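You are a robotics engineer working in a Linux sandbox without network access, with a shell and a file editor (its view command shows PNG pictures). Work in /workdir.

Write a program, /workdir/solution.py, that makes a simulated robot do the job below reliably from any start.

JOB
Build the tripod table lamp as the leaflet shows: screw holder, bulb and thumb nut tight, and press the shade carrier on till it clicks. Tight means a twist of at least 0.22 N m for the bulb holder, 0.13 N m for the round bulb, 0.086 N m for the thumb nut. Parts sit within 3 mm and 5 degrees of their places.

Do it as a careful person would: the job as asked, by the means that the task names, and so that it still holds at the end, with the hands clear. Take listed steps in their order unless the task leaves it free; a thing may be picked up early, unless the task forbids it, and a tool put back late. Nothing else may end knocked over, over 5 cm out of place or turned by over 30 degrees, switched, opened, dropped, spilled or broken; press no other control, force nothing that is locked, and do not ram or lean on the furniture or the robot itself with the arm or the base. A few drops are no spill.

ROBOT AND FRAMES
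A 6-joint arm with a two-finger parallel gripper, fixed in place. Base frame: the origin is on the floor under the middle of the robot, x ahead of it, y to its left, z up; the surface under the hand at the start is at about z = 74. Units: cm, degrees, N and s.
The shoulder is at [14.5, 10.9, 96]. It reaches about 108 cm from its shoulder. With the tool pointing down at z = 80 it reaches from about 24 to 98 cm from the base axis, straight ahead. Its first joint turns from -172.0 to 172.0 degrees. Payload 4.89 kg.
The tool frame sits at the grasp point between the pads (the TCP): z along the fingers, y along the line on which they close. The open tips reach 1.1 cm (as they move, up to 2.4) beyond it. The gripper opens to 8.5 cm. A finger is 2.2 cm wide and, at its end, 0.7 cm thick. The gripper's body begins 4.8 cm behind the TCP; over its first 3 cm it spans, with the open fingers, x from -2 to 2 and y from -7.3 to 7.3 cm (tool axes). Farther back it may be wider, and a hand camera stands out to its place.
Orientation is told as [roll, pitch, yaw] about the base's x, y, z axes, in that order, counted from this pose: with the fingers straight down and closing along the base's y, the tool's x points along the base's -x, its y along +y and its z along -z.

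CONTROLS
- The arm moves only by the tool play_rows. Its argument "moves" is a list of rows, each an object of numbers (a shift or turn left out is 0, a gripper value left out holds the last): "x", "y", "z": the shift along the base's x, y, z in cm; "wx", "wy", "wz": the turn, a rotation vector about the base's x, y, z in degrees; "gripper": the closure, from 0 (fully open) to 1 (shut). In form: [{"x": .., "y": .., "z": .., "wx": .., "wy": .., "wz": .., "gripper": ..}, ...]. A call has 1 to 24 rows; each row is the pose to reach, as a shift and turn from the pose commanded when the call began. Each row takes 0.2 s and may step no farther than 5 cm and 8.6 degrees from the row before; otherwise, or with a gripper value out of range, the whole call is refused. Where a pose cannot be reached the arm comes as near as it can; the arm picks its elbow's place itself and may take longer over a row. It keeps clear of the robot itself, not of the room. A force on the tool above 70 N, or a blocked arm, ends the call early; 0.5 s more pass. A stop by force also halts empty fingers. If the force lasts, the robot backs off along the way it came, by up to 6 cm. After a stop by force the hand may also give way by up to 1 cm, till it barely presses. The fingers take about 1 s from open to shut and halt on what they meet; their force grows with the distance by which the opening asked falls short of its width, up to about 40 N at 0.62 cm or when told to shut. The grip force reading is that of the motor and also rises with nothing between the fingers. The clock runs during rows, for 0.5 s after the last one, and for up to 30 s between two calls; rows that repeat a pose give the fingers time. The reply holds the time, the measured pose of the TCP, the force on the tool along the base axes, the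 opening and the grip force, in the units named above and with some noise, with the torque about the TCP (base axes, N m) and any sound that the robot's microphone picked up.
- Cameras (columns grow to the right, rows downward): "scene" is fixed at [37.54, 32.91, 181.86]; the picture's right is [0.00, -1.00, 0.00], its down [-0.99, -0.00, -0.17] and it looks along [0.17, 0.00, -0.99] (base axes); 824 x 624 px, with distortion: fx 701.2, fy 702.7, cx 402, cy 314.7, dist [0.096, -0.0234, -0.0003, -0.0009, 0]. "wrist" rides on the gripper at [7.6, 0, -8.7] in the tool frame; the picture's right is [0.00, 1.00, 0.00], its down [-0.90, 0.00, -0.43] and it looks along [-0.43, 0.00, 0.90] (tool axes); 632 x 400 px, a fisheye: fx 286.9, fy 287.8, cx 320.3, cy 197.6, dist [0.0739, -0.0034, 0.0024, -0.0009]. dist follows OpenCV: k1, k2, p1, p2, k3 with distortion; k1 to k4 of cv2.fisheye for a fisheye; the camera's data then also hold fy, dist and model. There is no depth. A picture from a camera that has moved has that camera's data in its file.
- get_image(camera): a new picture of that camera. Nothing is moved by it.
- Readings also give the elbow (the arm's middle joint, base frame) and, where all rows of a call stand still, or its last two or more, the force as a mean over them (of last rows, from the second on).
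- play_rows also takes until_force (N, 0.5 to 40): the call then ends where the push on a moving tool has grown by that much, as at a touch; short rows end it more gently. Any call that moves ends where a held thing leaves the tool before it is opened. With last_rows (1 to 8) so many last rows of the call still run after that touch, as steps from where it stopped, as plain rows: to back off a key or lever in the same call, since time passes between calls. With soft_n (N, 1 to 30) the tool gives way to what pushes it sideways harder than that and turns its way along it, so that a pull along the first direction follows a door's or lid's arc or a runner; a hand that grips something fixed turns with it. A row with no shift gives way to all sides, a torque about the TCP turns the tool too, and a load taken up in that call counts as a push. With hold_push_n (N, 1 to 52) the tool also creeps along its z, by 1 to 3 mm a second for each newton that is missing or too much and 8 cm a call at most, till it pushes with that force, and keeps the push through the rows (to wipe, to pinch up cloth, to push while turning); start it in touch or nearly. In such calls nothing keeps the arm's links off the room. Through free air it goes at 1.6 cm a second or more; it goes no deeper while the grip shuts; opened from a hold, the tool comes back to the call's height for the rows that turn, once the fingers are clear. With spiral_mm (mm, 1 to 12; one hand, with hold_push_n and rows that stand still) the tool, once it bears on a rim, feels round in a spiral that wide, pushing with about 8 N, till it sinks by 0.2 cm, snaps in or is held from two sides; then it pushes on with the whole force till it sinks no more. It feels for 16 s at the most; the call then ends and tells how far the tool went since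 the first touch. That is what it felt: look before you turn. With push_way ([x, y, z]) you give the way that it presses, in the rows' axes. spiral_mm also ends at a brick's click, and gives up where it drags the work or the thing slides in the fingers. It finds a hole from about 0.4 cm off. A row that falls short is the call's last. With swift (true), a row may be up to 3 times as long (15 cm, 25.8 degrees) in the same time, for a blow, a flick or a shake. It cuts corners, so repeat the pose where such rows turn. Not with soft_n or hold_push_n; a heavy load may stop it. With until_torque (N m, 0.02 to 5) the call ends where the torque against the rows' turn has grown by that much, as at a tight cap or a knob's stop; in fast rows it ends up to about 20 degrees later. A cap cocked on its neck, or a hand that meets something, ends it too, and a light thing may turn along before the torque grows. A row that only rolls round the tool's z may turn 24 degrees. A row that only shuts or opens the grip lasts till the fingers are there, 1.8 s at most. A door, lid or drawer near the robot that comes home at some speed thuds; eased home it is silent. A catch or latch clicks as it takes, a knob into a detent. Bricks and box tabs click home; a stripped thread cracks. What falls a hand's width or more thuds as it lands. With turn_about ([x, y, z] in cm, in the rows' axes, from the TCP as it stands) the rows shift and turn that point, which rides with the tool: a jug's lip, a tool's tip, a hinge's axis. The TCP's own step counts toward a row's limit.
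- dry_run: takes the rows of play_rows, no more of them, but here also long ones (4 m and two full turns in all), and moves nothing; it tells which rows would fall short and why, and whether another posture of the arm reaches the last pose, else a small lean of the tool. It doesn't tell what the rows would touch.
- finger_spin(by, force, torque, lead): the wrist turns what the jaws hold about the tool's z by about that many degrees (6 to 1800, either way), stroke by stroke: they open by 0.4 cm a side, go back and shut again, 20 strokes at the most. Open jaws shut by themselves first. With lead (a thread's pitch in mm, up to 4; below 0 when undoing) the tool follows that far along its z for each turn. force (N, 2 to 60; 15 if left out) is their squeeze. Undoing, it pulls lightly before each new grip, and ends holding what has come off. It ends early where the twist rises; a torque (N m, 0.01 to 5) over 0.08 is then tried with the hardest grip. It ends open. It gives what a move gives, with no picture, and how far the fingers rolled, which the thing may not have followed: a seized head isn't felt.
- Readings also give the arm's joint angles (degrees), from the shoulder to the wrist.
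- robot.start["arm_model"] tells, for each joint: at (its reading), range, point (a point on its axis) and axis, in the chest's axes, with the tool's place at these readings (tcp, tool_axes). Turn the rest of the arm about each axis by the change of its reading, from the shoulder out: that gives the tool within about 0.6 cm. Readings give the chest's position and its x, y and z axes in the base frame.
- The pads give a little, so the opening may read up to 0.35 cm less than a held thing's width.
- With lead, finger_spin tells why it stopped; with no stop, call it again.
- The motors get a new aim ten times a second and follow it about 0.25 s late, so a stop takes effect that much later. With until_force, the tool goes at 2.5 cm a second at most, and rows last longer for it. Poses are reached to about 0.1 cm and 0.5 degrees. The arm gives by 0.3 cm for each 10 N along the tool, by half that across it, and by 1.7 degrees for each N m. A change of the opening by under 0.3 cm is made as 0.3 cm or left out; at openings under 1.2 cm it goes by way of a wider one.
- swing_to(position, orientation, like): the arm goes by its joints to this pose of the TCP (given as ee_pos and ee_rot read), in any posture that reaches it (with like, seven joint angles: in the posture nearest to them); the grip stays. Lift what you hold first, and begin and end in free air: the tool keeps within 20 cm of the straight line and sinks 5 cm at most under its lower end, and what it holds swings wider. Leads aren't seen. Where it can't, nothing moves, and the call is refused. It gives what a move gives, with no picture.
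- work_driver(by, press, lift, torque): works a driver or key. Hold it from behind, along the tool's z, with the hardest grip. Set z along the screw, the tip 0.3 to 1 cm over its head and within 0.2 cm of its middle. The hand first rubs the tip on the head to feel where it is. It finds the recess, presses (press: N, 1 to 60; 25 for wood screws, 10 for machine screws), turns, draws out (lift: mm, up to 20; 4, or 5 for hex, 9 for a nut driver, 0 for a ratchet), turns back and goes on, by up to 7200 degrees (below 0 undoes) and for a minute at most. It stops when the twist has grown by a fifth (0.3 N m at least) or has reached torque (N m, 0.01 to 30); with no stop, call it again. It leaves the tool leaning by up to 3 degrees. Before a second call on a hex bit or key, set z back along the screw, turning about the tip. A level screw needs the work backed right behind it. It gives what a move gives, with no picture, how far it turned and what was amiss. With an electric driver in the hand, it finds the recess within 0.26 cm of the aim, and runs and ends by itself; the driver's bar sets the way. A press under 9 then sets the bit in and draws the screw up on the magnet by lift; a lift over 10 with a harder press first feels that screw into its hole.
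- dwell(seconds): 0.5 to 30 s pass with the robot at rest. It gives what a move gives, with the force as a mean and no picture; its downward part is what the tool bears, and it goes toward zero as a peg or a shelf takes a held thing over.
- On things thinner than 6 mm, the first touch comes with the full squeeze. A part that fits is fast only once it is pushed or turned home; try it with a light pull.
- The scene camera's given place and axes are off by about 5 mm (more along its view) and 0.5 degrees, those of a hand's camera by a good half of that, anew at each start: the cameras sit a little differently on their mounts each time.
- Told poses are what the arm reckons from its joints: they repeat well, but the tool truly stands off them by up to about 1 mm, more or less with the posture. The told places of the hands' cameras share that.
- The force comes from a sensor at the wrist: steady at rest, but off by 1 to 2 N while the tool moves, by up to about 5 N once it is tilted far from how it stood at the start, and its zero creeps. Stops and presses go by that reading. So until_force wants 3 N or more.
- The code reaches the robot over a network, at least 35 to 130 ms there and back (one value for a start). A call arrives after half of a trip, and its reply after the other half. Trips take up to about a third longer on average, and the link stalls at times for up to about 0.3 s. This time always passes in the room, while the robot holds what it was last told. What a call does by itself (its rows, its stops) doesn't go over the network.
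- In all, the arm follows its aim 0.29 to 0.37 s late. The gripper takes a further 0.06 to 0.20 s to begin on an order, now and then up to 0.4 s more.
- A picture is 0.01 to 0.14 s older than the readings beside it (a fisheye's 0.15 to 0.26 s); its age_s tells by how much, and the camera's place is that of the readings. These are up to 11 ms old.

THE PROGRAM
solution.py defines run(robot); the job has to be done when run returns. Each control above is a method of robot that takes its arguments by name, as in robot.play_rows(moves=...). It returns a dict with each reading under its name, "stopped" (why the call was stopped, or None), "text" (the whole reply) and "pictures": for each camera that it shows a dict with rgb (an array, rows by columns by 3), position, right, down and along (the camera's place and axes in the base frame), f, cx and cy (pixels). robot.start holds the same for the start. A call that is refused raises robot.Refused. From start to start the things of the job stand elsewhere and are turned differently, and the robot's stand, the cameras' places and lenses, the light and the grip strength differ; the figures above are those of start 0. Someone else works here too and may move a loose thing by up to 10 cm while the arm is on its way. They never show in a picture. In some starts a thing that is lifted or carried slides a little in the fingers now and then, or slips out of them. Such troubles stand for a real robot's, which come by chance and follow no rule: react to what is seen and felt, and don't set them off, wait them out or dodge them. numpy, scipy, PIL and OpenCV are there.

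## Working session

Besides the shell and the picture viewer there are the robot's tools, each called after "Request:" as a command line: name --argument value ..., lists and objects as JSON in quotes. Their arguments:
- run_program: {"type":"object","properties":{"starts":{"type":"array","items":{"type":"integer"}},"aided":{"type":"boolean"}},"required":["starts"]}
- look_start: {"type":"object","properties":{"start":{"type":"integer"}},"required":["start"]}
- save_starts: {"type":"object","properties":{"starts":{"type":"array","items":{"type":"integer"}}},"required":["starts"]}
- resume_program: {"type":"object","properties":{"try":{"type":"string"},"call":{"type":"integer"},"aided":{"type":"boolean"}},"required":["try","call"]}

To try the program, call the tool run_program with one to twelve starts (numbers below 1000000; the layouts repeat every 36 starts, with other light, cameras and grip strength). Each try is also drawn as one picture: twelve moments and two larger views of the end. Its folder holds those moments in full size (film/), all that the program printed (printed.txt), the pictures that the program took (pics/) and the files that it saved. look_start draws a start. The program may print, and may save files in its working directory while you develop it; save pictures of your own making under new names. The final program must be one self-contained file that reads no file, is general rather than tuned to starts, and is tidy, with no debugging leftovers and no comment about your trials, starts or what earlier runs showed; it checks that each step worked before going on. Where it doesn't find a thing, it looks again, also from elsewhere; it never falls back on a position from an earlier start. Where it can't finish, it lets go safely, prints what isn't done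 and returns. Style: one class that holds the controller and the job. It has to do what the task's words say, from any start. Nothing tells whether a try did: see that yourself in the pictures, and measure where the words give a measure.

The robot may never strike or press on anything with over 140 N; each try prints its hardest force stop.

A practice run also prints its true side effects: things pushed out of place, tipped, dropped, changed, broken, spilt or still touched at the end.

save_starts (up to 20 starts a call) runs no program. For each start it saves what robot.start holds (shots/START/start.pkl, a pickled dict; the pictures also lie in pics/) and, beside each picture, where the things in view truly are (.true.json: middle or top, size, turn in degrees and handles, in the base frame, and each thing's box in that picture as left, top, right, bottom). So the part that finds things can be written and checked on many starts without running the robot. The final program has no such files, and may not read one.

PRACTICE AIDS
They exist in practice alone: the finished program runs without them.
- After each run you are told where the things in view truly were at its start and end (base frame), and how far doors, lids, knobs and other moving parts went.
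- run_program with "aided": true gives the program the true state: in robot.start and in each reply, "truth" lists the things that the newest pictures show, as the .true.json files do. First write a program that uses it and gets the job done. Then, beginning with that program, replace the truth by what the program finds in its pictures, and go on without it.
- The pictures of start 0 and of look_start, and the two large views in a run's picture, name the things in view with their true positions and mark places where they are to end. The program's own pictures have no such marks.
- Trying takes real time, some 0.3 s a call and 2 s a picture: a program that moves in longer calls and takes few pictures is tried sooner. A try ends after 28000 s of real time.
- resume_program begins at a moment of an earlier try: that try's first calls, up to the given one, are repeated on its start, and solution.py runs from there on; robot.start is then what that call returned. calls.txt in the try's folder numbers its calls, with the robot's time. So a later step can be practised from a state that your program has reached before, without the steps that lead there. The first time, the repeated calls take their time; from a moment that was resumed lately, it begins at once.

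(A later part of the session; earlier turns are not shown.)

```bash
cd /workdir && cat mk.sh && wc -l src/*.py
```

```text
#!/bin/bash
# ./mk.sh [dev [extra files]] : builds solution.py
cd /workdir; S="src/a_base.py src/b_shapes.py src/c_vision.py src/d_arm.py src/e_grasps.py src/f_job.py"
if [ "$1" = dev ]; then shift; cat $S tmp/x_dev.py "$@" > solution.py; else cat $S > solution.py; fi
python3 -m py_compile solution.py && wc -l solution.py
   102 src/a_base.py
   268 src/b_shapes.py
   450 src/c_vision.py
   161 src/d_arm.py
   182 src/e_grasps.py
  1003 src/f_job.py
  2166 total
```

```bash
cd /workdir && cat src/f_job.py | head -420
```

```text
# ---------------------------------------------------------------- the controller and the job

TABLE_LEVEL = 74.0
KIT = {"foot": 1, "shade": 1, "leg": 3, "hub": 1, "holder": 1, "stand": 1, "bulb": 1, "carrier": 1, "nut": 1}
STACK = ("hub", "holder", "bulb", "carrier", "shade", "nut")
ROW_KEYS = ("x", "y", "z", "wx", "wy", "wz")
BARE, SCANT, AMPLE = 0.15, 0.35, 1.5
FOOT_ERRORS = ((0, 0, 0), (0.5, 0, 6), (-0.5, 0, -6), (0, 0.5, 0), (0, -0.5, 0))


class LampBuilder:
    """Drives the arm and builds the lamp. A step that fails raises RuntimeError and is tried again."""

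    def __init__(self, robot):
        self.robot, self.troubles = robot, (RuntimeError, ValueError, LookupError, robot.Refused)
        self.arm = arm_layout(robot.start)
        self.level = TABLE_LEVEL
        self.mount, self.calibrated, self.colour = frame(), False, None
        self.field = self.table = None
        self.things, self.built, self.barred, self.fallen = [], [], [], set()
        self.held = self.hold = self.doubted = None
        self.surveys = 0
        self.read(robot.start)

    # ------------------------------------------------------------ moving

    def read(self, reply):
        self.reply = reply
        self.tool = frame(Rotation.from_euler("xyz", reply["ee_rot"], degrees=True).as_matrix() @ TOOL_DOWN, reply["ee_pos"])
        self.joints = np.delete(reply["joint angles"], 2)
        self.gap = reply["finger_gap"]
        if self.held:
            self.put(self.held, self.tool @ inverse(self.hold["pose"]))

    def check_hold(self):
        if self.held and (self.gap < self.hold["empty"] or "left the tool" in (self.reply["stopped"] or "")):
            thing, self.held = self.held, None
            self.lose(thing, "slipped out of the fingers")

    def follow(self, poses, **options):
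        """Plays tool poses in turn. Returns False if a touch that was asked for ended the move."""
        poses = [pose for a, b in zip([self.tool] + poses, poses) for pose in straight(a, b, 4.5)]
        for first in range(0, len(poses), 23):
            batch = poses[first:first + 23]
            rows = [dict(zip(ROW_KEYS, map(float, difference(self.tool, pose)))) for pose in batch]
            self.read(self.robot.play_rows(moves=rows + rows[-1:], **options))
            self.check_hold()
            if "blocked" in (self.reply["stopped"] or ""):
                self.barred.append(self.tool)
            elif self.reply["stopped"] and options:
                return False
            if self.reply["stopped"] or not alike(self.tool, batch[-1], 1.2, 4):
                raise RuntimeError(f"a move ended short ({self.reply['stopped'] or 'out of reach'})")
        return True

    def line(self, goal, step=2.0, **options):
        return self.follow(straight(self.tool, goal, step), **options)

    def settle(self, goal):
        """Goes to a near pose and corrects what is left over."""
        for _ in range(3):
            self.line(goal, 1.0)
            if alike(self.tool, goal, 0.04, 0.35):
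                break

    def set_gap(self, gap):
        self.read(self.robot.play_rows(moves=[dict(gripper=float(np.clip(1 - gap / 8.5, 0, 1)))] * 2))

    def pause(self):
        self.read(self.robot.dwell(seconds=0.5))
        self.check_hold()

    def go(self, goal):
        path = self.route(goal)
        if path is None:
            raise RuntimeError("no free way for the arm")
        self.follow(path)

    # ------------------------------------------------------------ planning

    def all(self, kind):
        return [thing for thing in self.things if thing["kind"] == kind]

    def one(self, kind):
        """A part of this kind, a loose one if there is any."""
        found = sorted(self.all(kind), key=self.is_built)
        if not found:
            raise RuntimeError(f"the {kind} wasn't found")
        return found[0]

    def is_built(self, thing):
        return any(thing is other for other in self.built)

    def others(self, *left_out):
        return [thing for thing in self.things if not any(thing is other for other in left_out)]

    def clearance(self, spheres, things):
        """Least distance of spheres from the room's obstacles and from these parts."""
        points, radii = spheres[:, :3], spheres[:, 3]
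        least = 3.0
        if self.field is not None:
            cells = (points - [*AREA[0], self.level]).T
            least = min(least, (ndimage.map_coordinates(self.field, cells, order=1, mode="nearest") - radii).min())
        for thing in things:
            least = min(least, (part_distance(thing, points, radii + least) - radii).min())
        return least

    def room_at(self, joints, gap, things, load=None, floor=0.1):
        """Clearance of the whole arm; below zero also if it comes too near itself, or nearer to the table than `floor`."""
        if joints is None:
            return -np.inf
        spheres, leeway = robot_spheres(self.arm, joints, gap, load)
        leeway = min(leeway, (spheres[:, 2] - spheres[:, 3]).min() - self.level - floor)
        return min(leeway if leeway < 0 else np.inf, self.clearance(spheres, things))

    def room(self, stations, things, floor=0.1):
        """Least clearance over tool poses, each with its opening."""
        joints = [arm_joints(self.arm, tool) for tool, _ in stations]
        barred = any(alike(stations[0][0], tool, 1.0, 14) for tool in self.barred)
        least = -np.inf if barred or any(q is None for q in joints) else np.inf
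        for q, (_, gap) in zip(joints, stations):
            if least > 0:
                least = min(least, self.room_at(q, gap, things, floor=floor))
        return least

    def load(self):
        return placed_spheres(part(self.held["kind"], inverse(self.hold["pose"]))) if self.held else None

    def waypoints(self, goal):
        """Poses by which a move may go: over and behind its two ends, and high over the table between them."""
        for end in (self.tool, goal):
            outward = heading(bearing(end[:3, 3] - self.arm["base"]))
            aside = np.cross(Z, outward)
            yield from (backed(end, 7), shifted(end, 5 * Z))
            for height, shift in itertools.product((12, 21.5, 28, 35, 42), (0 * Z, -9 * outward, -18 * outward, 7 * outward,
                                                                           10 * aside, -10 * aside)):
                if self.level + height > end[2, 3] - 6:
                    yield shifted(end, shift + Z * max(self.level + height - end[2, 3], 0))
        first, last = (bearing(end[:3, 3] - self.arm["base"]) for end in (self.tool, goal))
        for azimuth, radius, height in itertools.product(np.linspace(first, last, 3), (40, 52, 66), (34, 45)):
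            yield self.lookout(azimuth, radius, 0, height)

    def route(self, goal):
        """Tool poses that lead to a goal over everything in the way, or None."""
        things, load = self.others(self.held), self.load()
        nodes = [self.joints] + [arm_joints(self.arm, pose) for pose in (goal, *self.waypoints(goal))]
        if nodes[1] is None:
            return None
        nodes = np.array([q for q in nodes if q is not None])
        spots = np.array([arm_chain(self.arm, q)[0][:3, 3] for q in nodes])

        @remembered
        def room(q):
            return self.room_at(q, self.gap, things, load, 1.0)

        def surcharge(a, b):
            """Nothing for ample room all the way, much for scant room; near a tight end less is asked."""
            charge = 0
            for q in joint_steps(nodes[a], nodes[b])[::-1]:
                ranges = np.linalg.norm(spots[:2] - arm_chain(self.arm, q)[0][:3, 3], axis=1)
                ends = np.array([room(nodes[0]), room(nodes[1])])
                if room(q) < min(0.5, *(ends - 0.2 + (0.04 + np.clip(-0.15 * ends, 0, 0.25)) * ranges)):
                    return np.inf
                charge = max(charge, 100 * (min(AMPLE, *(ends + 0.12 * ranges)) - room(q)))
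            return charge

        lengths = joint_distance(nodes, nodes[:, None]) + 12
        high = spots[:, 2] > self.level + (11 if self.held else 21)
        lengths[(cdist(spots[:, :2], spots[:, :2]) > 11) & ~np.outer(high, high)] = np.inf
        path = cheapest_path(lengths, surcharge)
        if path is None:
            return None
        steps = [q for a, b in zip(path, path[1:]) for q in joint_steps(nodes[a], nodes[b])]
        return thinned(self.tool, [arm_chain(self.arm, q)[0] for q in steps[:-1]] + [goal])

    def pick_room(self, thing, hold, things, floor=0.1):
        tool = thing["pose"] @ hold["pose"]
        room = self.room([(tool, hold["opening"]), (tool, hold["width"]), (backed(tool, 3), hold["opening"]),
                          (backed(tool, 6), hold["opening"]), (shifted(tool, 4 * Z), hold["width"])], things, floor)
        for gap in (hold["opening"], hold["width"] + 0.7) if room > 0 else ():
            hand = hand_spheres(round(gap, 1))
            if (shape_distance(SHAPES[thing["kind"]], apply(hold["pose"], hand[:, :3])) - hand[:, 3]).min() < 0.05:
                return -np.inf
        return room

    def plan(self, thing, holds, goals=(), lift=0, things=None, least=SCANT):
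        """The best pair of a hold and one of the goals, as (hold, goal's index), or None."""
        things = [other for other in (self.things if things is None else things) if other is not thing]

        @remembered
        def strain(tool):
            joints = arm_joints(self.arm, tool) if tool[2, 2] < 0.1 else None
            return np.inf if joints is None else (joints[5] / 250) ** 2 + max(30 - joints[2], 0) / 30

        @remembered
        def pick_room(i):
            return self.pick_room(thing, holds[i], things)

        @remembered
        def place_room(tool, over, width):
            return self.room([(tool, width + 0.8), (over, width), (backed(tool, 3), width + 0.8),
                              (backed(tool, 7), width + 0.8)], things)

        options = []
        for i, hold in enumerate(holds):
            cost = hold["cost"] + strain(thing["pose"] @ hold["pose"])
            if cost < np.inf:
                options += [(cost + strain(goal @ hold["pose"]), i, j) for j, goal in enumerate(goals)] or [(cost, i, None)]
        best, choice = -np.inf, None
        for cost, i, j in sorted(options, key=lambda option: option[0]):
            if 2 * AMPLE - cost <= best:
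                break
            room = min(AMPLE, pick_room(i))
            if room > least and room + AMPLE - cost > best:
                there = AMPLE if j is None else min(AMPLE, place_room(
                    goals[j] @ holds[i]["pose"], above(thing["kind"], goals[j], holds[i], lift), holds[i]["width"]))
                if there > min(least, SCANT) and room + there - cost > best:
                    best, choice = room + there - cost, (holds[i], j)
        return choice

    # ------------------------------------------------------------ looking

    def look(self):
        self.pause()
        view = make_view(self.robot.get_image(camera="wrist")["pictures"]["wrist"], self.tool, self.gap)
        aim(view, self.mount, 0.1 if self.calibrated else 0.8)
        if self.colour is not None:
            develop(view, self.colour)
        return view

    def lookout(self, azimuth, radius, roll, height=36):
        """A tool pose from which the camera overlooks the table."""
        return frame(leaning(azimuth, 6, roll), self.arm["base"] * [1, 1, 0] + heading(azimuth) * radius + Z * (self.level + height))

    def tour(self, poses):
        """Pictures from those of the poses that the arm can safely reach."""
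        views = []
        for pose in poses:
            clear = self.room_at(arm_joints(self.arm, pose), self.gap, self.others(self.held), self.load()) > AMPLE
            path = self.route(pose) if clear else None
            if path:
                self.follow(path)
                if not self.held and self.gap < 8 and self.room_at(self.joints, 8.5, self.things) > AMPLE:
                    self.set_gap(8.5)
                views.append(self.look())
                if self.held:
                    blot(views[-1], views[-1]["mask"], placed_spheres(self.held))
        return views

    def chart(self, views, guessed=()):
        heights, self.table = obstacle_heights(views, [*self.others(self.held), *guessed], self.level, self.arm["base"])
        self.field = distance_field(heights)

    def survey(self):
        """Looks over the table from near the robot and from farther out, finds the parts and charts the rest."""
        shift = (0, 6, -5, 3)[self.surveys % 4]
        self.surveys += 1
        views = self.tour([self.lookout(azimuth - abs(shift), 46, 4 * shift) for azimuth in (70, 45, 20, -5)])
        if self.colour is None and views:
            self.colour = table_colour(views, self.level)
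            for view in views:
                develop(view, self.colour)
            self.chart(views)
        views += self.tour([self.lookout(azimuth + shift, 62 + shift, 80 * (-1) ** i, 34 + 4 * bool(self.built))
                            for i, azimuth in enumerate(range(-10, 101, 12))])
        if len(views) < 3:
            raise RuntimeError("too few places to look from")
        if not self.calibrated:
            self.find_camera(views)
            self.chart(views)
            views += self.calibrate(views)
        self.find_parts(views)
        self.chart(views)

    def find_camera(self, views):
        """A first correction of the camera's mount from how the foot shows; finds the tall parts with it."""
        results = []
        for foot in proposals("foot", colour_slices(views, self.level), self.level, 4):
            for view in views:
                aim(view, self.mount, 0.8)
            near = best_views(foot, views, 10)
            if len(near) > 2:
                face_sockets(foot, near)
                change = adjust([foot], near, *resting_slack(foot), (1.5, 1.2, 0.8, 0.5, 0.3, 0.2), (), MOUNT_SLACK)
                results.append((score([foot], near), change, foot))
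        merit, change, foot = max(results, key=lambda result: result[0], default=(0, None, None))
        if merit < SEEN:
            raise RuntimeError("the foot wasn't found")
        self.mount = self.mount @ change
        for view in views:
            aim(view, self.mount, 0.4)
        self.things = [foot] + detect("shade", 1, views, colour_slices(views, self.level), self.level, [foot])

    def close_views(self, spot, ranges, ways):
        """Pictures of a spot with the hand rolled, tilted and turned aside in these ways, each from as near as is safe."""
        azimuth, views = bearing(spot - self.arm["base"]), []
        for roll, tilt, side in ways:
            rot = leaning(azimuth + side, tilt, roll)
            poses = [frame(rot, spot - rot @ (CAMERA_PLACE + unit([-0.25, 0, 0.97]) * far)) for far in ranges]
            views += self.tour([pose for pose in poses if self.room([(pose, self.gap)], self.others(self.held)) > 2.5][:1])
        return views

    def calibrate(self, views):
        """Corrects the camera's mount from close views of the foot, and returns those."""
        foot = self.one("foot")
        close = self.close_views(foot["pose"][:3, 3] + 4 * Z, (22, 26, 30, 35), (
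            (-100, 15, 0), (-60, 30, -35), (0, 25, 0), (0, -8, 0), (60, 30, 35), (100, 15, 0), (155, 50, 0)))
        change = adjust([foot], close + best_views(foot, views, 6), *resting_slack(foot, level=0.06),
                        (0.6, 0.4, 0.3, 0.2, 0.15, 0.12), self.things, MOUNT_SLACK)
        shares = [agreement(foot, view, self.things) for view in close]
        if len(close) < 3 or any(share < SEEN and count > 30 for share, count in shares):
            raise RuntimeError("the foot isn't where it was seen")
        self.mount, self.calibrated = self.mount @ change, True
        for view in views + close:
            aim(view, self.mount)
        return close

    def find_parts(self, views):
        """Checks the known parts against new views and searches for those that are missing."""
        loose = [thing for thing in self.others(self.held, *self.built) if thing["kind"] != "foot"]
        slices = functools.lru_cache(maxsize=None)(lambda: colour_slices(views, self.level))
        for foot in self.all("foot"):
            moved_away = not self.refit(foot, best_views(foot, views, 5))
            if moved_away:
                found = detect("foot", 1, views, slices(), self.level, [])
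                if not found:
                    raise RuntimeError("the foot wasn't found again")
                self.put(foot, frame(foot["pose"][:3, :3], found[0]["pose"][:3, 3]))
            if moved_away or len(self.built) <= KIT["leg"]:
                self.find_turn(foot, best_views(foot, views, 4), 0.4)
        gone = [thing for thing in loose if thing.get("lost") or not self.refit(thing, best_views(thing, views, 5))]
        self.things = self.others(*gone)
        for kind, count in KIT.items():
            missing = count - sum(thing is not self.doubted for thing in self.all(kind))
            found = detect(kind, missing, views, slices(), self.level, self.others(self.held)) if missing else []
            if kind not in self.fallen:
                self.things, missing, found = self.things + found, missing - len(found), []
            if missing:
                self.chart(views, found)
                self.search(found + suspects(kind, views, slices(), self.level, self.others(self.held) + found), missing, views)
            if len(self.all(kind)) > count:
                self.things = self.others(self.doubted)
                self.built = [thing for thing in self.built if thing is not self.doubted]
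        self.doubted = None

    def search(self, guesses, missing, views):
        """Looks from close by at the places where missing parts may lie, any way up."""
        for guess in guesses:
            if missing:
                self.things.append(guess)
                try:
                    close = self.close_views(centre(guess), (21, 25, 30), ((-90, 10, 0), (0, 5, 0), (90, 10, 0), (150, 45, 0)))
                finally:
                    self.things.pop()
                merit, thing = identify(guess, close + best_views(guess, views, max(4 - len(close), 0)),
                                        self.others(self.held), self.level)
                if merit > FOUND:
                    self.things.append(thing)
                    missing -= 1

    def lose(self, thing, trouble):
        """Gives up the step; a loose part will be searched for anew."""
        if thing["kind"] != "foot" and not self.is_built(thing):
            thing["lost"] = True
            self.fallen.add(thing["kind"])
        raise RuntimeError(f"the {thing['kind']} {trouble}")

    def group(self, thing):
        """A thing and what moves with it: the foot carries all that is built."""
        return [thing] + self.built * (thing["kind"] == "foot")

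    def put(self, thing, pose):
        """Notes a thing's new pose."""
        change = pose @ inverse(thing["pose"])
        for member in self.group(thing):
            member["pose"] = change @ member["pose"]
        thing["pose"] = pose

    def refit(self, thing, views, freedom=None, least=SEEN):
        """Measures anew where a thing is; the farther from its old place, the more clearly it has to show there.
        False if the views show it in neither."""
        start, group = thing["pose"], self.group(thing)
        if not freedom and thing["kind"] == "foot":
            freedom = start, (0.4, 0.4, 0.08, 0, 0, 10 * (len(self.built) < KIT["leg"]))
        before = score(group, views, self.things)
        adjust(group, views, *(freedom or resting_slack(thing, 0.5)), (0.5, 0.35, 0.25, 0.15, 0.12), self.things)
        after = score(group, views, self.things)
        if before > least and after + 0.1 - 0.2 * np.linalg.norm(difference(start, thing["pose"])[:3]) < before:
            self.put(thing, start)
        elif max(after, score([thing], views, self.things)) <= least:
            self.put(thing, start)
            return before > least
        return True

    def find_turn(self, thing, views, shift):
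        """Measures anew a thing with three legs or spokes that may have turned by any angle."""
        start, trials = thing["pose"], []
        for yaw in range(-56, 60, 8):
            self.put(thing, start @ frame(turn(Z, yaw)))
            if self.refit(thing, views, (thing["pose"], (shift, shift, 0.08, 0, 0, 8))):
                own, whole = (score(members, views, self.things) for members in ([thing], self.group(thing)))
                trials.append((own + 0.15 * whole - abs(yaw) / 4000, thing["pose"]))
        self.put(thing, max(trials, key=lambda trial: trial[0], default=(0, start))[1])
        return bool(trials)

    def pads(self):
        """The frame between the pads about which a held part can pivot."""
        return self.tool @ frame(pos=Z * (finger_reach(self.gap) - 0.8))

    def measure_hold(self, view):
        """Measures how the held part sits in the fingers, also if it has slid there."""
        thing, others, pads = self.held, self.others(self.held), self.pads()
        lean, trials = 1.0 if thing["kind"] in ("leg", "bulb", "carrier") else 0.15, []
        for x, z, tilt in [(0, 0, 0), *itertools.product((0, -0.5, 0.5), (0, 0.5), (0, -8, 8))]:
            trial = part(thing["kind"], pads @ twist((x, 0, z, 0, tilt, 0)) @ inverse(pads) @ thing["pose"])
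            slack = (0.4, 0.05, 0.3, 0.5, 6, 0.5) if trials else (0.1, 0.05, 0.04, lean / 2, lean, 0.4)
            adjust([trial], [view], pads, slack, (0.35, 0.25, 0.15, 0.12), others)
            trials.append((agreement(trial, view, others)[0] + 0.1 * (not trials), trial["pose"]))
            if trials[0][0] > 0.75:
                break
```

```bash
cd /workdir && sed -n 420,720p src/f_job.py
```

```text
                break
        merit, pose = max(trials, key=lambda trial: trial[0])
        if merit > SEEN:
            thing["pose"], self.hold["pose"] = pose, inverse(pose) @ self.tool

    def measure_tip(self, view, rise):
        """Measures the hold once more, now that a touch has shown the part's lower end to be higher by `rise`."""
        thing = self.held
        sight = tip(thing) - view["pose"][:3, 3]
        beyond = rise - np.clip(rise, -0.06, 0.06)
        thing["pose"] = shifted(thing["pose"], sight * [1, 1, 0] * beyond / sight[2] + rise * Z)
        lean = 1.0 if thing["kind"] == "bulb" else 0.15
        adjust([thing], [view], frame(turn(Z, bearing(self.tool[:3, 1]) - 90), tip(thing)),
               (0.08, 0.06, 0.02, lean / 2, 3 * lean, lean), (0.25, 0.15, 0.12), self.others(thing))
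        self.hold["pose"] = inverse(thing["pose"]) @ self.tool

    # ------------------------------------------------------------ handling

    def approach(self, thing, hold):
        """Looks at a part from close by and brings the open fingers round it."""
        if abs(self.gap - hold["opening"]) > 0.3:
            self.set_gap(hold["opening"])
        self.go(backed(thing["pose"] @ hold["pose"], 6))
        if not self.refit(self.one("foot") if self.is_built(thing) else thing, [self.look()]):
            self.lose(thing, "isn't where it was")
        tool = thing["pose"] @ hold["pose"]
        if self.pick_room(thing, hold, self.others(*self.group(thing)), -0.05) < 0.1:
            raise RuntimeError(f"the {thing['kind']} doesn't lie as it seemed")
        self.line(backed(tool, 3))
        if not self.line(tool, 0.4, until_force=6):
            self.barred.append(tool)
            self.line(backed(tool, 6))
            self.lose(thing, "couldn't be reached, as the fingers met something")
        self.settle(tool)

    def grip(self, thing, width):
        """Shuts the fingers, gently on the bulb, and checks that the part is between them."""
        self.set_gap(width - 0.55 if thing["kind"] == "bulb" else 0)
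        if not max(width - 0.4, 0.08) < self.gap < width + 0.3:
            self.let_go(width + 1.3)
            self.lose(thing, "isn't between the fingers")

    def pick(self, thing, hold, lift=4.0):
        self.approach(thing, hold)
        self.grip(thing, hold["width"])
        offset = (inverse(self.tool) @ thing["pose"] @ hold["pose"])[:3, 3] * [1, 0, 1]
        empty = self.gap - 0.25 if thing["kind"] == "bulb" else self.gap / 2
        self.held, self.hold = thing, dict(hold, pose=hold["pose"] @ frame(pos=-offset), empty=empty, rest=thing["pose"])
        self.line(shifted(self.tool, lift * Z), 1.0)

    def let_go(self, gap, back=6.0):
        self.held = None
        self.set_gap(gap)
        self.line(backed(self.tool, back), 1.0)

    def set_down(self, goal):
        """Puts the held part on the table."""
        thing = self.held
        self.go(shifted(goal @ self.hold["pose"], 4 * Z))
        self.measure_hold(self.look())
        tool = goal @ self.hold["pose"]
        self.line(shifted(tool, 2 * Z), 1.0)
        self.feel(tool[:3, 3] - self.tool[:3, 3] - 0.4 * Z)
        self.let_go(self.hold["width"] + 1.2)
        thing["pose"], thing["askew"] = goal, False
        if not self.refit(thing, [self.look()]):
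            self.lose(thing, "didn't stay where it was put")

    def put_back(self):
        """Returns what the hand holds to where it was taken from."""
        if self.held:
            self.set_down(self.hold["rest"])

    def spots(self, start, radius, things, reach=(40, 78)):
        """Places on the table with so much free room round them, nearest to `start` first."""
        cells = grid(1.0, self.level + 1)[::2, ::2][ndimage.distance_transform_edt(self.table)[::2, ::2] > radius]
        ranges = np.linalg.norm((cells - self.arm["base"])[:, :2], axis=1)
        cells = cells[(ranges > reach[0]) & (ranges < reach[1])].astype(float)
        for thing in things:
            cells = cells[distances_to(thing, cells) > radius + 0.5]
        return cells[np.argsort(np.linalg.norm((cells - start)[:, :2], axis=1))] * [1, 1, 0] + Z * start[2]

    def next_goals(self, thing):
        """Where a final hold has to take a part next, as far as that is settled, and how high over that it comes."""
        kind = thing["kind"]
        if upset(thing):
            spot = np.r_[centre(thing)[:2], self.level]
            there = resting(kind, next_rests(thing)[0][0], bearing(self.arm["base"] - spot), spot)
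            return [there["pose"] @ twin for twin in twins(kind)], 4
        seat = STAND_SEAT if kind == "bulb" and lies(thing) else SEATS[kind]
        if seat is STAND_SEAT or self.is_built(self.one(seat.base)):
            base, poses = self.free_seats(kind, seat, self.things)
            return [base @ pose for pose in poses], seat.looks[0]
        return (), 0

    def places(self, thing, others, shunned):
        """A resting part at free places from which it could be taken with a final hold, near and open ones first."""
        middle, radius = centre(thing), max(part_box(thing["kind"])[1][:2 + lies(thing)])
        spots = [spot for spot in [middle, *self.spots(middle, radius + 2.5, others)[::2]]
                 if all(distances_to(other, spot) > radius + 8 for other in shunned)][:150]
        costs = [np.linalg.norm(spot - middle) / 12 - min(self.clearance(np.r_[spot + 10 * Z, radius + 7][None], []), 0) / 2
                 for spot in spots]
        options = sorted((cost + abs(yaw) / 90, i, yaw)
                         for i, cost in enumerate(costs) for yaw in (0, 25, -25, 55, -55, 90, -90, 135, -135, 180))
        for _, i, yaw in options:
            there = part(thing["kind"], frame(turn(Z, yaw), spots[i]) @ shifted(thing["pose"], -middle))
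            if self.clearance(placed_spheres(there), others) > 1.0 and self.plan(
                    there, grasps(there, True), *self.next_goals(there), others, 0.9):
                yield there["pose"]

    def relay(self, thing, shunned=()):
        """Moves a part to a better place; one that is upset it turns over on the way if it can. False if it can't be moved."""
        kind, others = thing["kind"], self.others(thing)
        ways = [(RESTS[kind] + UPSETS.get(kind, []), False)]
        if upset(thing):
            ways.insert(0, (next_rests(thing), True))
        for rests, turning in ways:
            holds = [hold for hold in grasps(thing, turning) if self.pick_room(thing, hold, others) > BARE]
            as_it_lies = kind in ("bulb", "carrier") and not thing.get("askew")
            places = self.places(thing if as_it_lies else settled(thing, rests, self.level), others, shunned)
            for place in itertools.islice(places, 120 if holds else 0):
                goals = [place @ twin for twin in twins(kind)] if turning else [place]
                choice = self.plan(thing, holds, goals, 4, least=BARE)
                if choice:
                    self.pick(thing, choice[0])
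                    self.set_down(goals[choice[1]])
                    return True
        return False

    def clear_round(self, thing):
        """Moves away another part that keeps the hand from this one."""
        foot = self.one("foot")
        near = sorted(self.others(thing, *self.built), key=lambda other: distances_to(other, centre(thing)))
        for count, other in enumerate(near[:3], 1):
            rest = self.others(thing, *(member for gone in near[:count] for member in self.group(gone)))
            if not any(self.pick_room(thing, hold, rest) > BARE for hold in grasps(thing, False)):
                continue
            if other is foot and len(self.built) <= KIT["leg"]:
                return self.move_foot(lambda pose: distances_to(thing, pose[:3, 3]) > 15, [0])
            if other["kind"] not in ("foot", "stand") and self.relay(other, [thing]):
                return
        self.lose(thing, "can't be reached")

    def make_ready(self, thing):
        """Sees to it that a part can be taken with a final hold."""
        for _ in range(6):
            if not upset(thing) and self.plan(thing, grasps(thing, True), *self.next_goals(thing)):
                break
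            if not self.relay(thing):
                self.clear_round(thing)
        else:
            self.lose(thing, "can't be brought to lie right")
        if thing["kind"] == "bulb" and lies(thing):
            self.release(thing, self.insert(thing, STAND_SEAT))

    def free_seats(self, kind, seat, things):
        """The pose of a part's base among these things, and the poses that the part may take on it."""
        foot, base = (next((t["pose"] for t in things if t["kind"] == name), None) for name in ("foot", seat.base))
        if base is None:
            raise RuntimeError(f"the {seat.base} wasn't found")
        taken = [apply(inverse(self.one("foot")["pose"]), leg["pose"][:3, 3]) for leg in self.built]
        return base, seat_poses(kind, seat, bearing(foot[:3, 0]) - bearing(base[:3, 0]), taken)

    def seat_plan(self, thing, seat, things):
        """The hold and the pose on its base for a part among these things, or None."""
        base, poses = self.free_seats(thing["kind"], seat, things)
        choice = self.plan(thing, grasps(thing, True), [base @ pose for pose in poses], seat.looks[0], things)
        return choice and (choice[0], poses[choice[1]])

    def insert(self, thing, seat):
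        """Takes a part and sets it into or onto its base; returns its place there. The fingers still hold it."""
        choice = self.seat_plan(thing, seat, self.things)
        if not choice:
            raise RuntimeError(f"there is no room to fit the {thing['kind']}")
        base, (hold, pose) = self.one(seat.base), choice
        self.pick(thing, hold)
        if not (self.plant if thing["kind"] == "leg" else self.lower)(base, pose, seat):
            self.line(shifted(self.tool, (seat.looks[0] - seat.entry) * Z), 0.5)
            self.put_back()
            self.lose(thing, "doesn't go on")
        return base["pose"] @ pose

    def lower(self, base, pose, seat):
        """Lowers a round part onto its base, feeling for the hole; False if it stays on the rim."""
        def over(lift, shift=0):
            return shifted(base["pose"] @ pose @ self.hold["pose"], lift * Z + shift)

        def height():
            return self.tool[2, 3] - over(0)[2, 3]

        across = unit(over(0)[:3, 1] * [1, 1, 0])
        self.go(over(seat.looks[0], seat.beside * across))
        for lift in seat.looks:
            self.line(over(lift, seat.beside * across), 0.25, until_force=5)
            self.measure_hold(self.measure_base(base))
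            self.settle(over(lift, seat.beside * across))
        if seat.beside:
            if not self.feel((seat.entry - 1.2 - height()) * Z):
                return False
            rim = self.tool[2, 3]
            self.line(shifted(self.tool, 0.5 * Z))
            view = self.measure_base(base)
            self.measure_tip(view, over(seat.entry)[2, 3] - rim)
        for along, aside in PROBES:
            self.settle(over(height(), along * np.cross(across, Z) + aside * across))
            self.feel(-(height() + 0.7) * Z)
            if 0.15 < height() < seat.entry - 0.15:
                self.feel(-(height() + 0.7) * Z, 9)
            if height() < min(0.45, seat.entry / 2):
                return True
            self.line(shifted(self.tool, (max(seat.entry - height(), 0) + 0.3) * Z), 0.3)
        return False

    def plant(self, foot, pose, seat):
        """Dips a tilted leg's corner into its socket, slides it to the two far walls and stands the leg up there."""
        def over(lift, *shifts):
            _, *ways = leading_corner(foot["pose"] @ pose, self.hold)
            return shifted(above("leg", foot["pose"] @ pose, self.hold, seat.entry + lift), np.dot(shifts, ways))

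        def height():
            return self.tool[2, 3] - over(0, 0, 0)[2, 3]

        self.go(over(seat.looks[0], 0, seat.beside))
        self.measure_hold(self.measure_base(foot))
        self.settle(over(seat.looks[0] - 1, 0, seat.beside))
        if not self.feel(-seat.looks[0] * Z):
            return False
        rim, seen = height(), self.hold["pose"]
        _, ahead, outward = leading_corner(foot["pose"] @ pose, self.hold)
        slides = ((0.05 * Z, 0.9 * outward), (0.02 * Z - 0.05 * outward, 1.3 * ahead - 0.22 * Z), (0.04 * Z, 0.8 * ahead))
        for probe in LEG_PROBES:
            self.line(shifted(self.tool, (rim + 0.4 - height()) * Z), 0.3)
            self.settle(over(rim + 0.4, *probe))
            self.feel(-1.2 * Z)
            if height() < rim - 0.1 and all(self.line(shifted(self.tool, ease)) and self.feel(way, 3) for ease, way in slides):
                self.stand_up(foot["pose"] @ pose)
                self.feel(-1.6 * Z, 8)
                if tip(self.held)[2] < foot["pose"][2, 3] + FOOT_TOP + rim - 0.8 * seat.entry:
                    return True
                self.line(shifted(self.tool, 1.8 * Z), 0.3)
                self.hold["pose"] = seen
        return False

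    def stand_up(self, place):
        """Turns the leg upright about its leading corner. If the walls were felt well off where they were seen,
        the leg has pivoted between the pads by that much."""
        leg, pads = self.held, self.pads()
        corner, ahead, outward = leading_corner(place, self.hold)
        sweep = np.cross(pads[:3, 1], tip(leg) - pads[:3, 3]) * [1, 1, 0]
        off = (corner - 0.08 * ahead - leading_corner(leg["pose"], self.hold)[0]) @ unit(sweep)
        pivot = np.degrees((off - np.clip(off, -0.2, 0.2)) / np.linalg.norm(sweep))
        leg["pose"] = pads @ frame(turn(Y, pivot)) @ inverse(pads) @ leg["pose"]
        self.hold["pose"] = inverse(leg["pose"]) @ self.tool
        shift = leading_corner(leg["pose"], self.hold)[0] - corner + 0.07 * ahead + 0.05 * outward
        self.line(shifted(place @ self.hold["pose"], shift), 0.3)

    def feel(self, way, force=4):
        """Moves the hand slowly till it bears on something, as a second touch confirms; False if it met nothing."""
        goal, idle, last = shifted(self.tool, way), np.array(self.reply["wrist_force"]), None
        while not self.line(goal, 0.08, until_force=force):
            if (idle - self.reply["wrist_force"]) @ unit(way) > 0.6 * force or last is not None and alike(last, self.tool, 0.1, 2):
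                return True
            last = self.tool
        return (idle - self.reply["wrist_force"]) @ unit(way) > 0.6 * force

    def measure_base(self, base):
        """Takes a picture, which it returns, and measures in it where the part is that takes the next one."""
        view, root = self.look(), base if base["kind"] == "stand" else self.one("foot")
        seen = self.refit(root, [view], least=SEEN if base is root else GLIMPSED)
        if base["kind"] == "carrier":
            seen |= self.refit(base, [view], (base["pose"], (0.03, 0.03, 0, 0.6, 0.6, 3)))
        if base["kind"] == "shade":
            seen |= self.refit(base, [view], (base["pose"] @ frame(pos=Z * BOSS_TOP), (0.15, 0.15, 0, 0.7, 0.7, 3)))
        if not seen:
            raise RuntimeError(f"the {base['kind']} isn't where it was")
        return view

    def release(self, thing, place):
        """Opens the fingers, backs off and checks that the part has stayed in its place."""
        self.let_go(self.hold["width"] + (0.8 if thing["kind"] == "leg" else 1.5))
        thing["pose"] = place
        seen = self.refit(thing, [self.look()], (frame(pos=centre(thing)), (0.15, 0.15, 0.05, 1, 1, 2)))
        turned = difference(place, thing["pose"])[5] if thing["kind"] == "carrier" else 0
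        thing["pose"] = place @ frame(turn(Z, turned))
        if not seen:
            self.doubted = thing
            raise RuntimeError(f"the {thing['kind']} doesn't show in its place")

    # ------------------------------------------------------------ the lamp's place

    def lamp_at(self, pose):
        """Copies of the foot and all that is built on it, with the foot at this pose."""
        foot = self.one("foot")
        return [part(thing["kind"], pose @ inverse(foot["pose"]) @ thing["pose"]) for thing in self.group(foot)]

    def move_foot(self, suits, yaws):
        """Sees to it that the foot stands at a pose that `suits` accepts."""
        foot = self.one("foot")
        for tries in itertools.count():
            if suits(foot["pose"]):
                return
```

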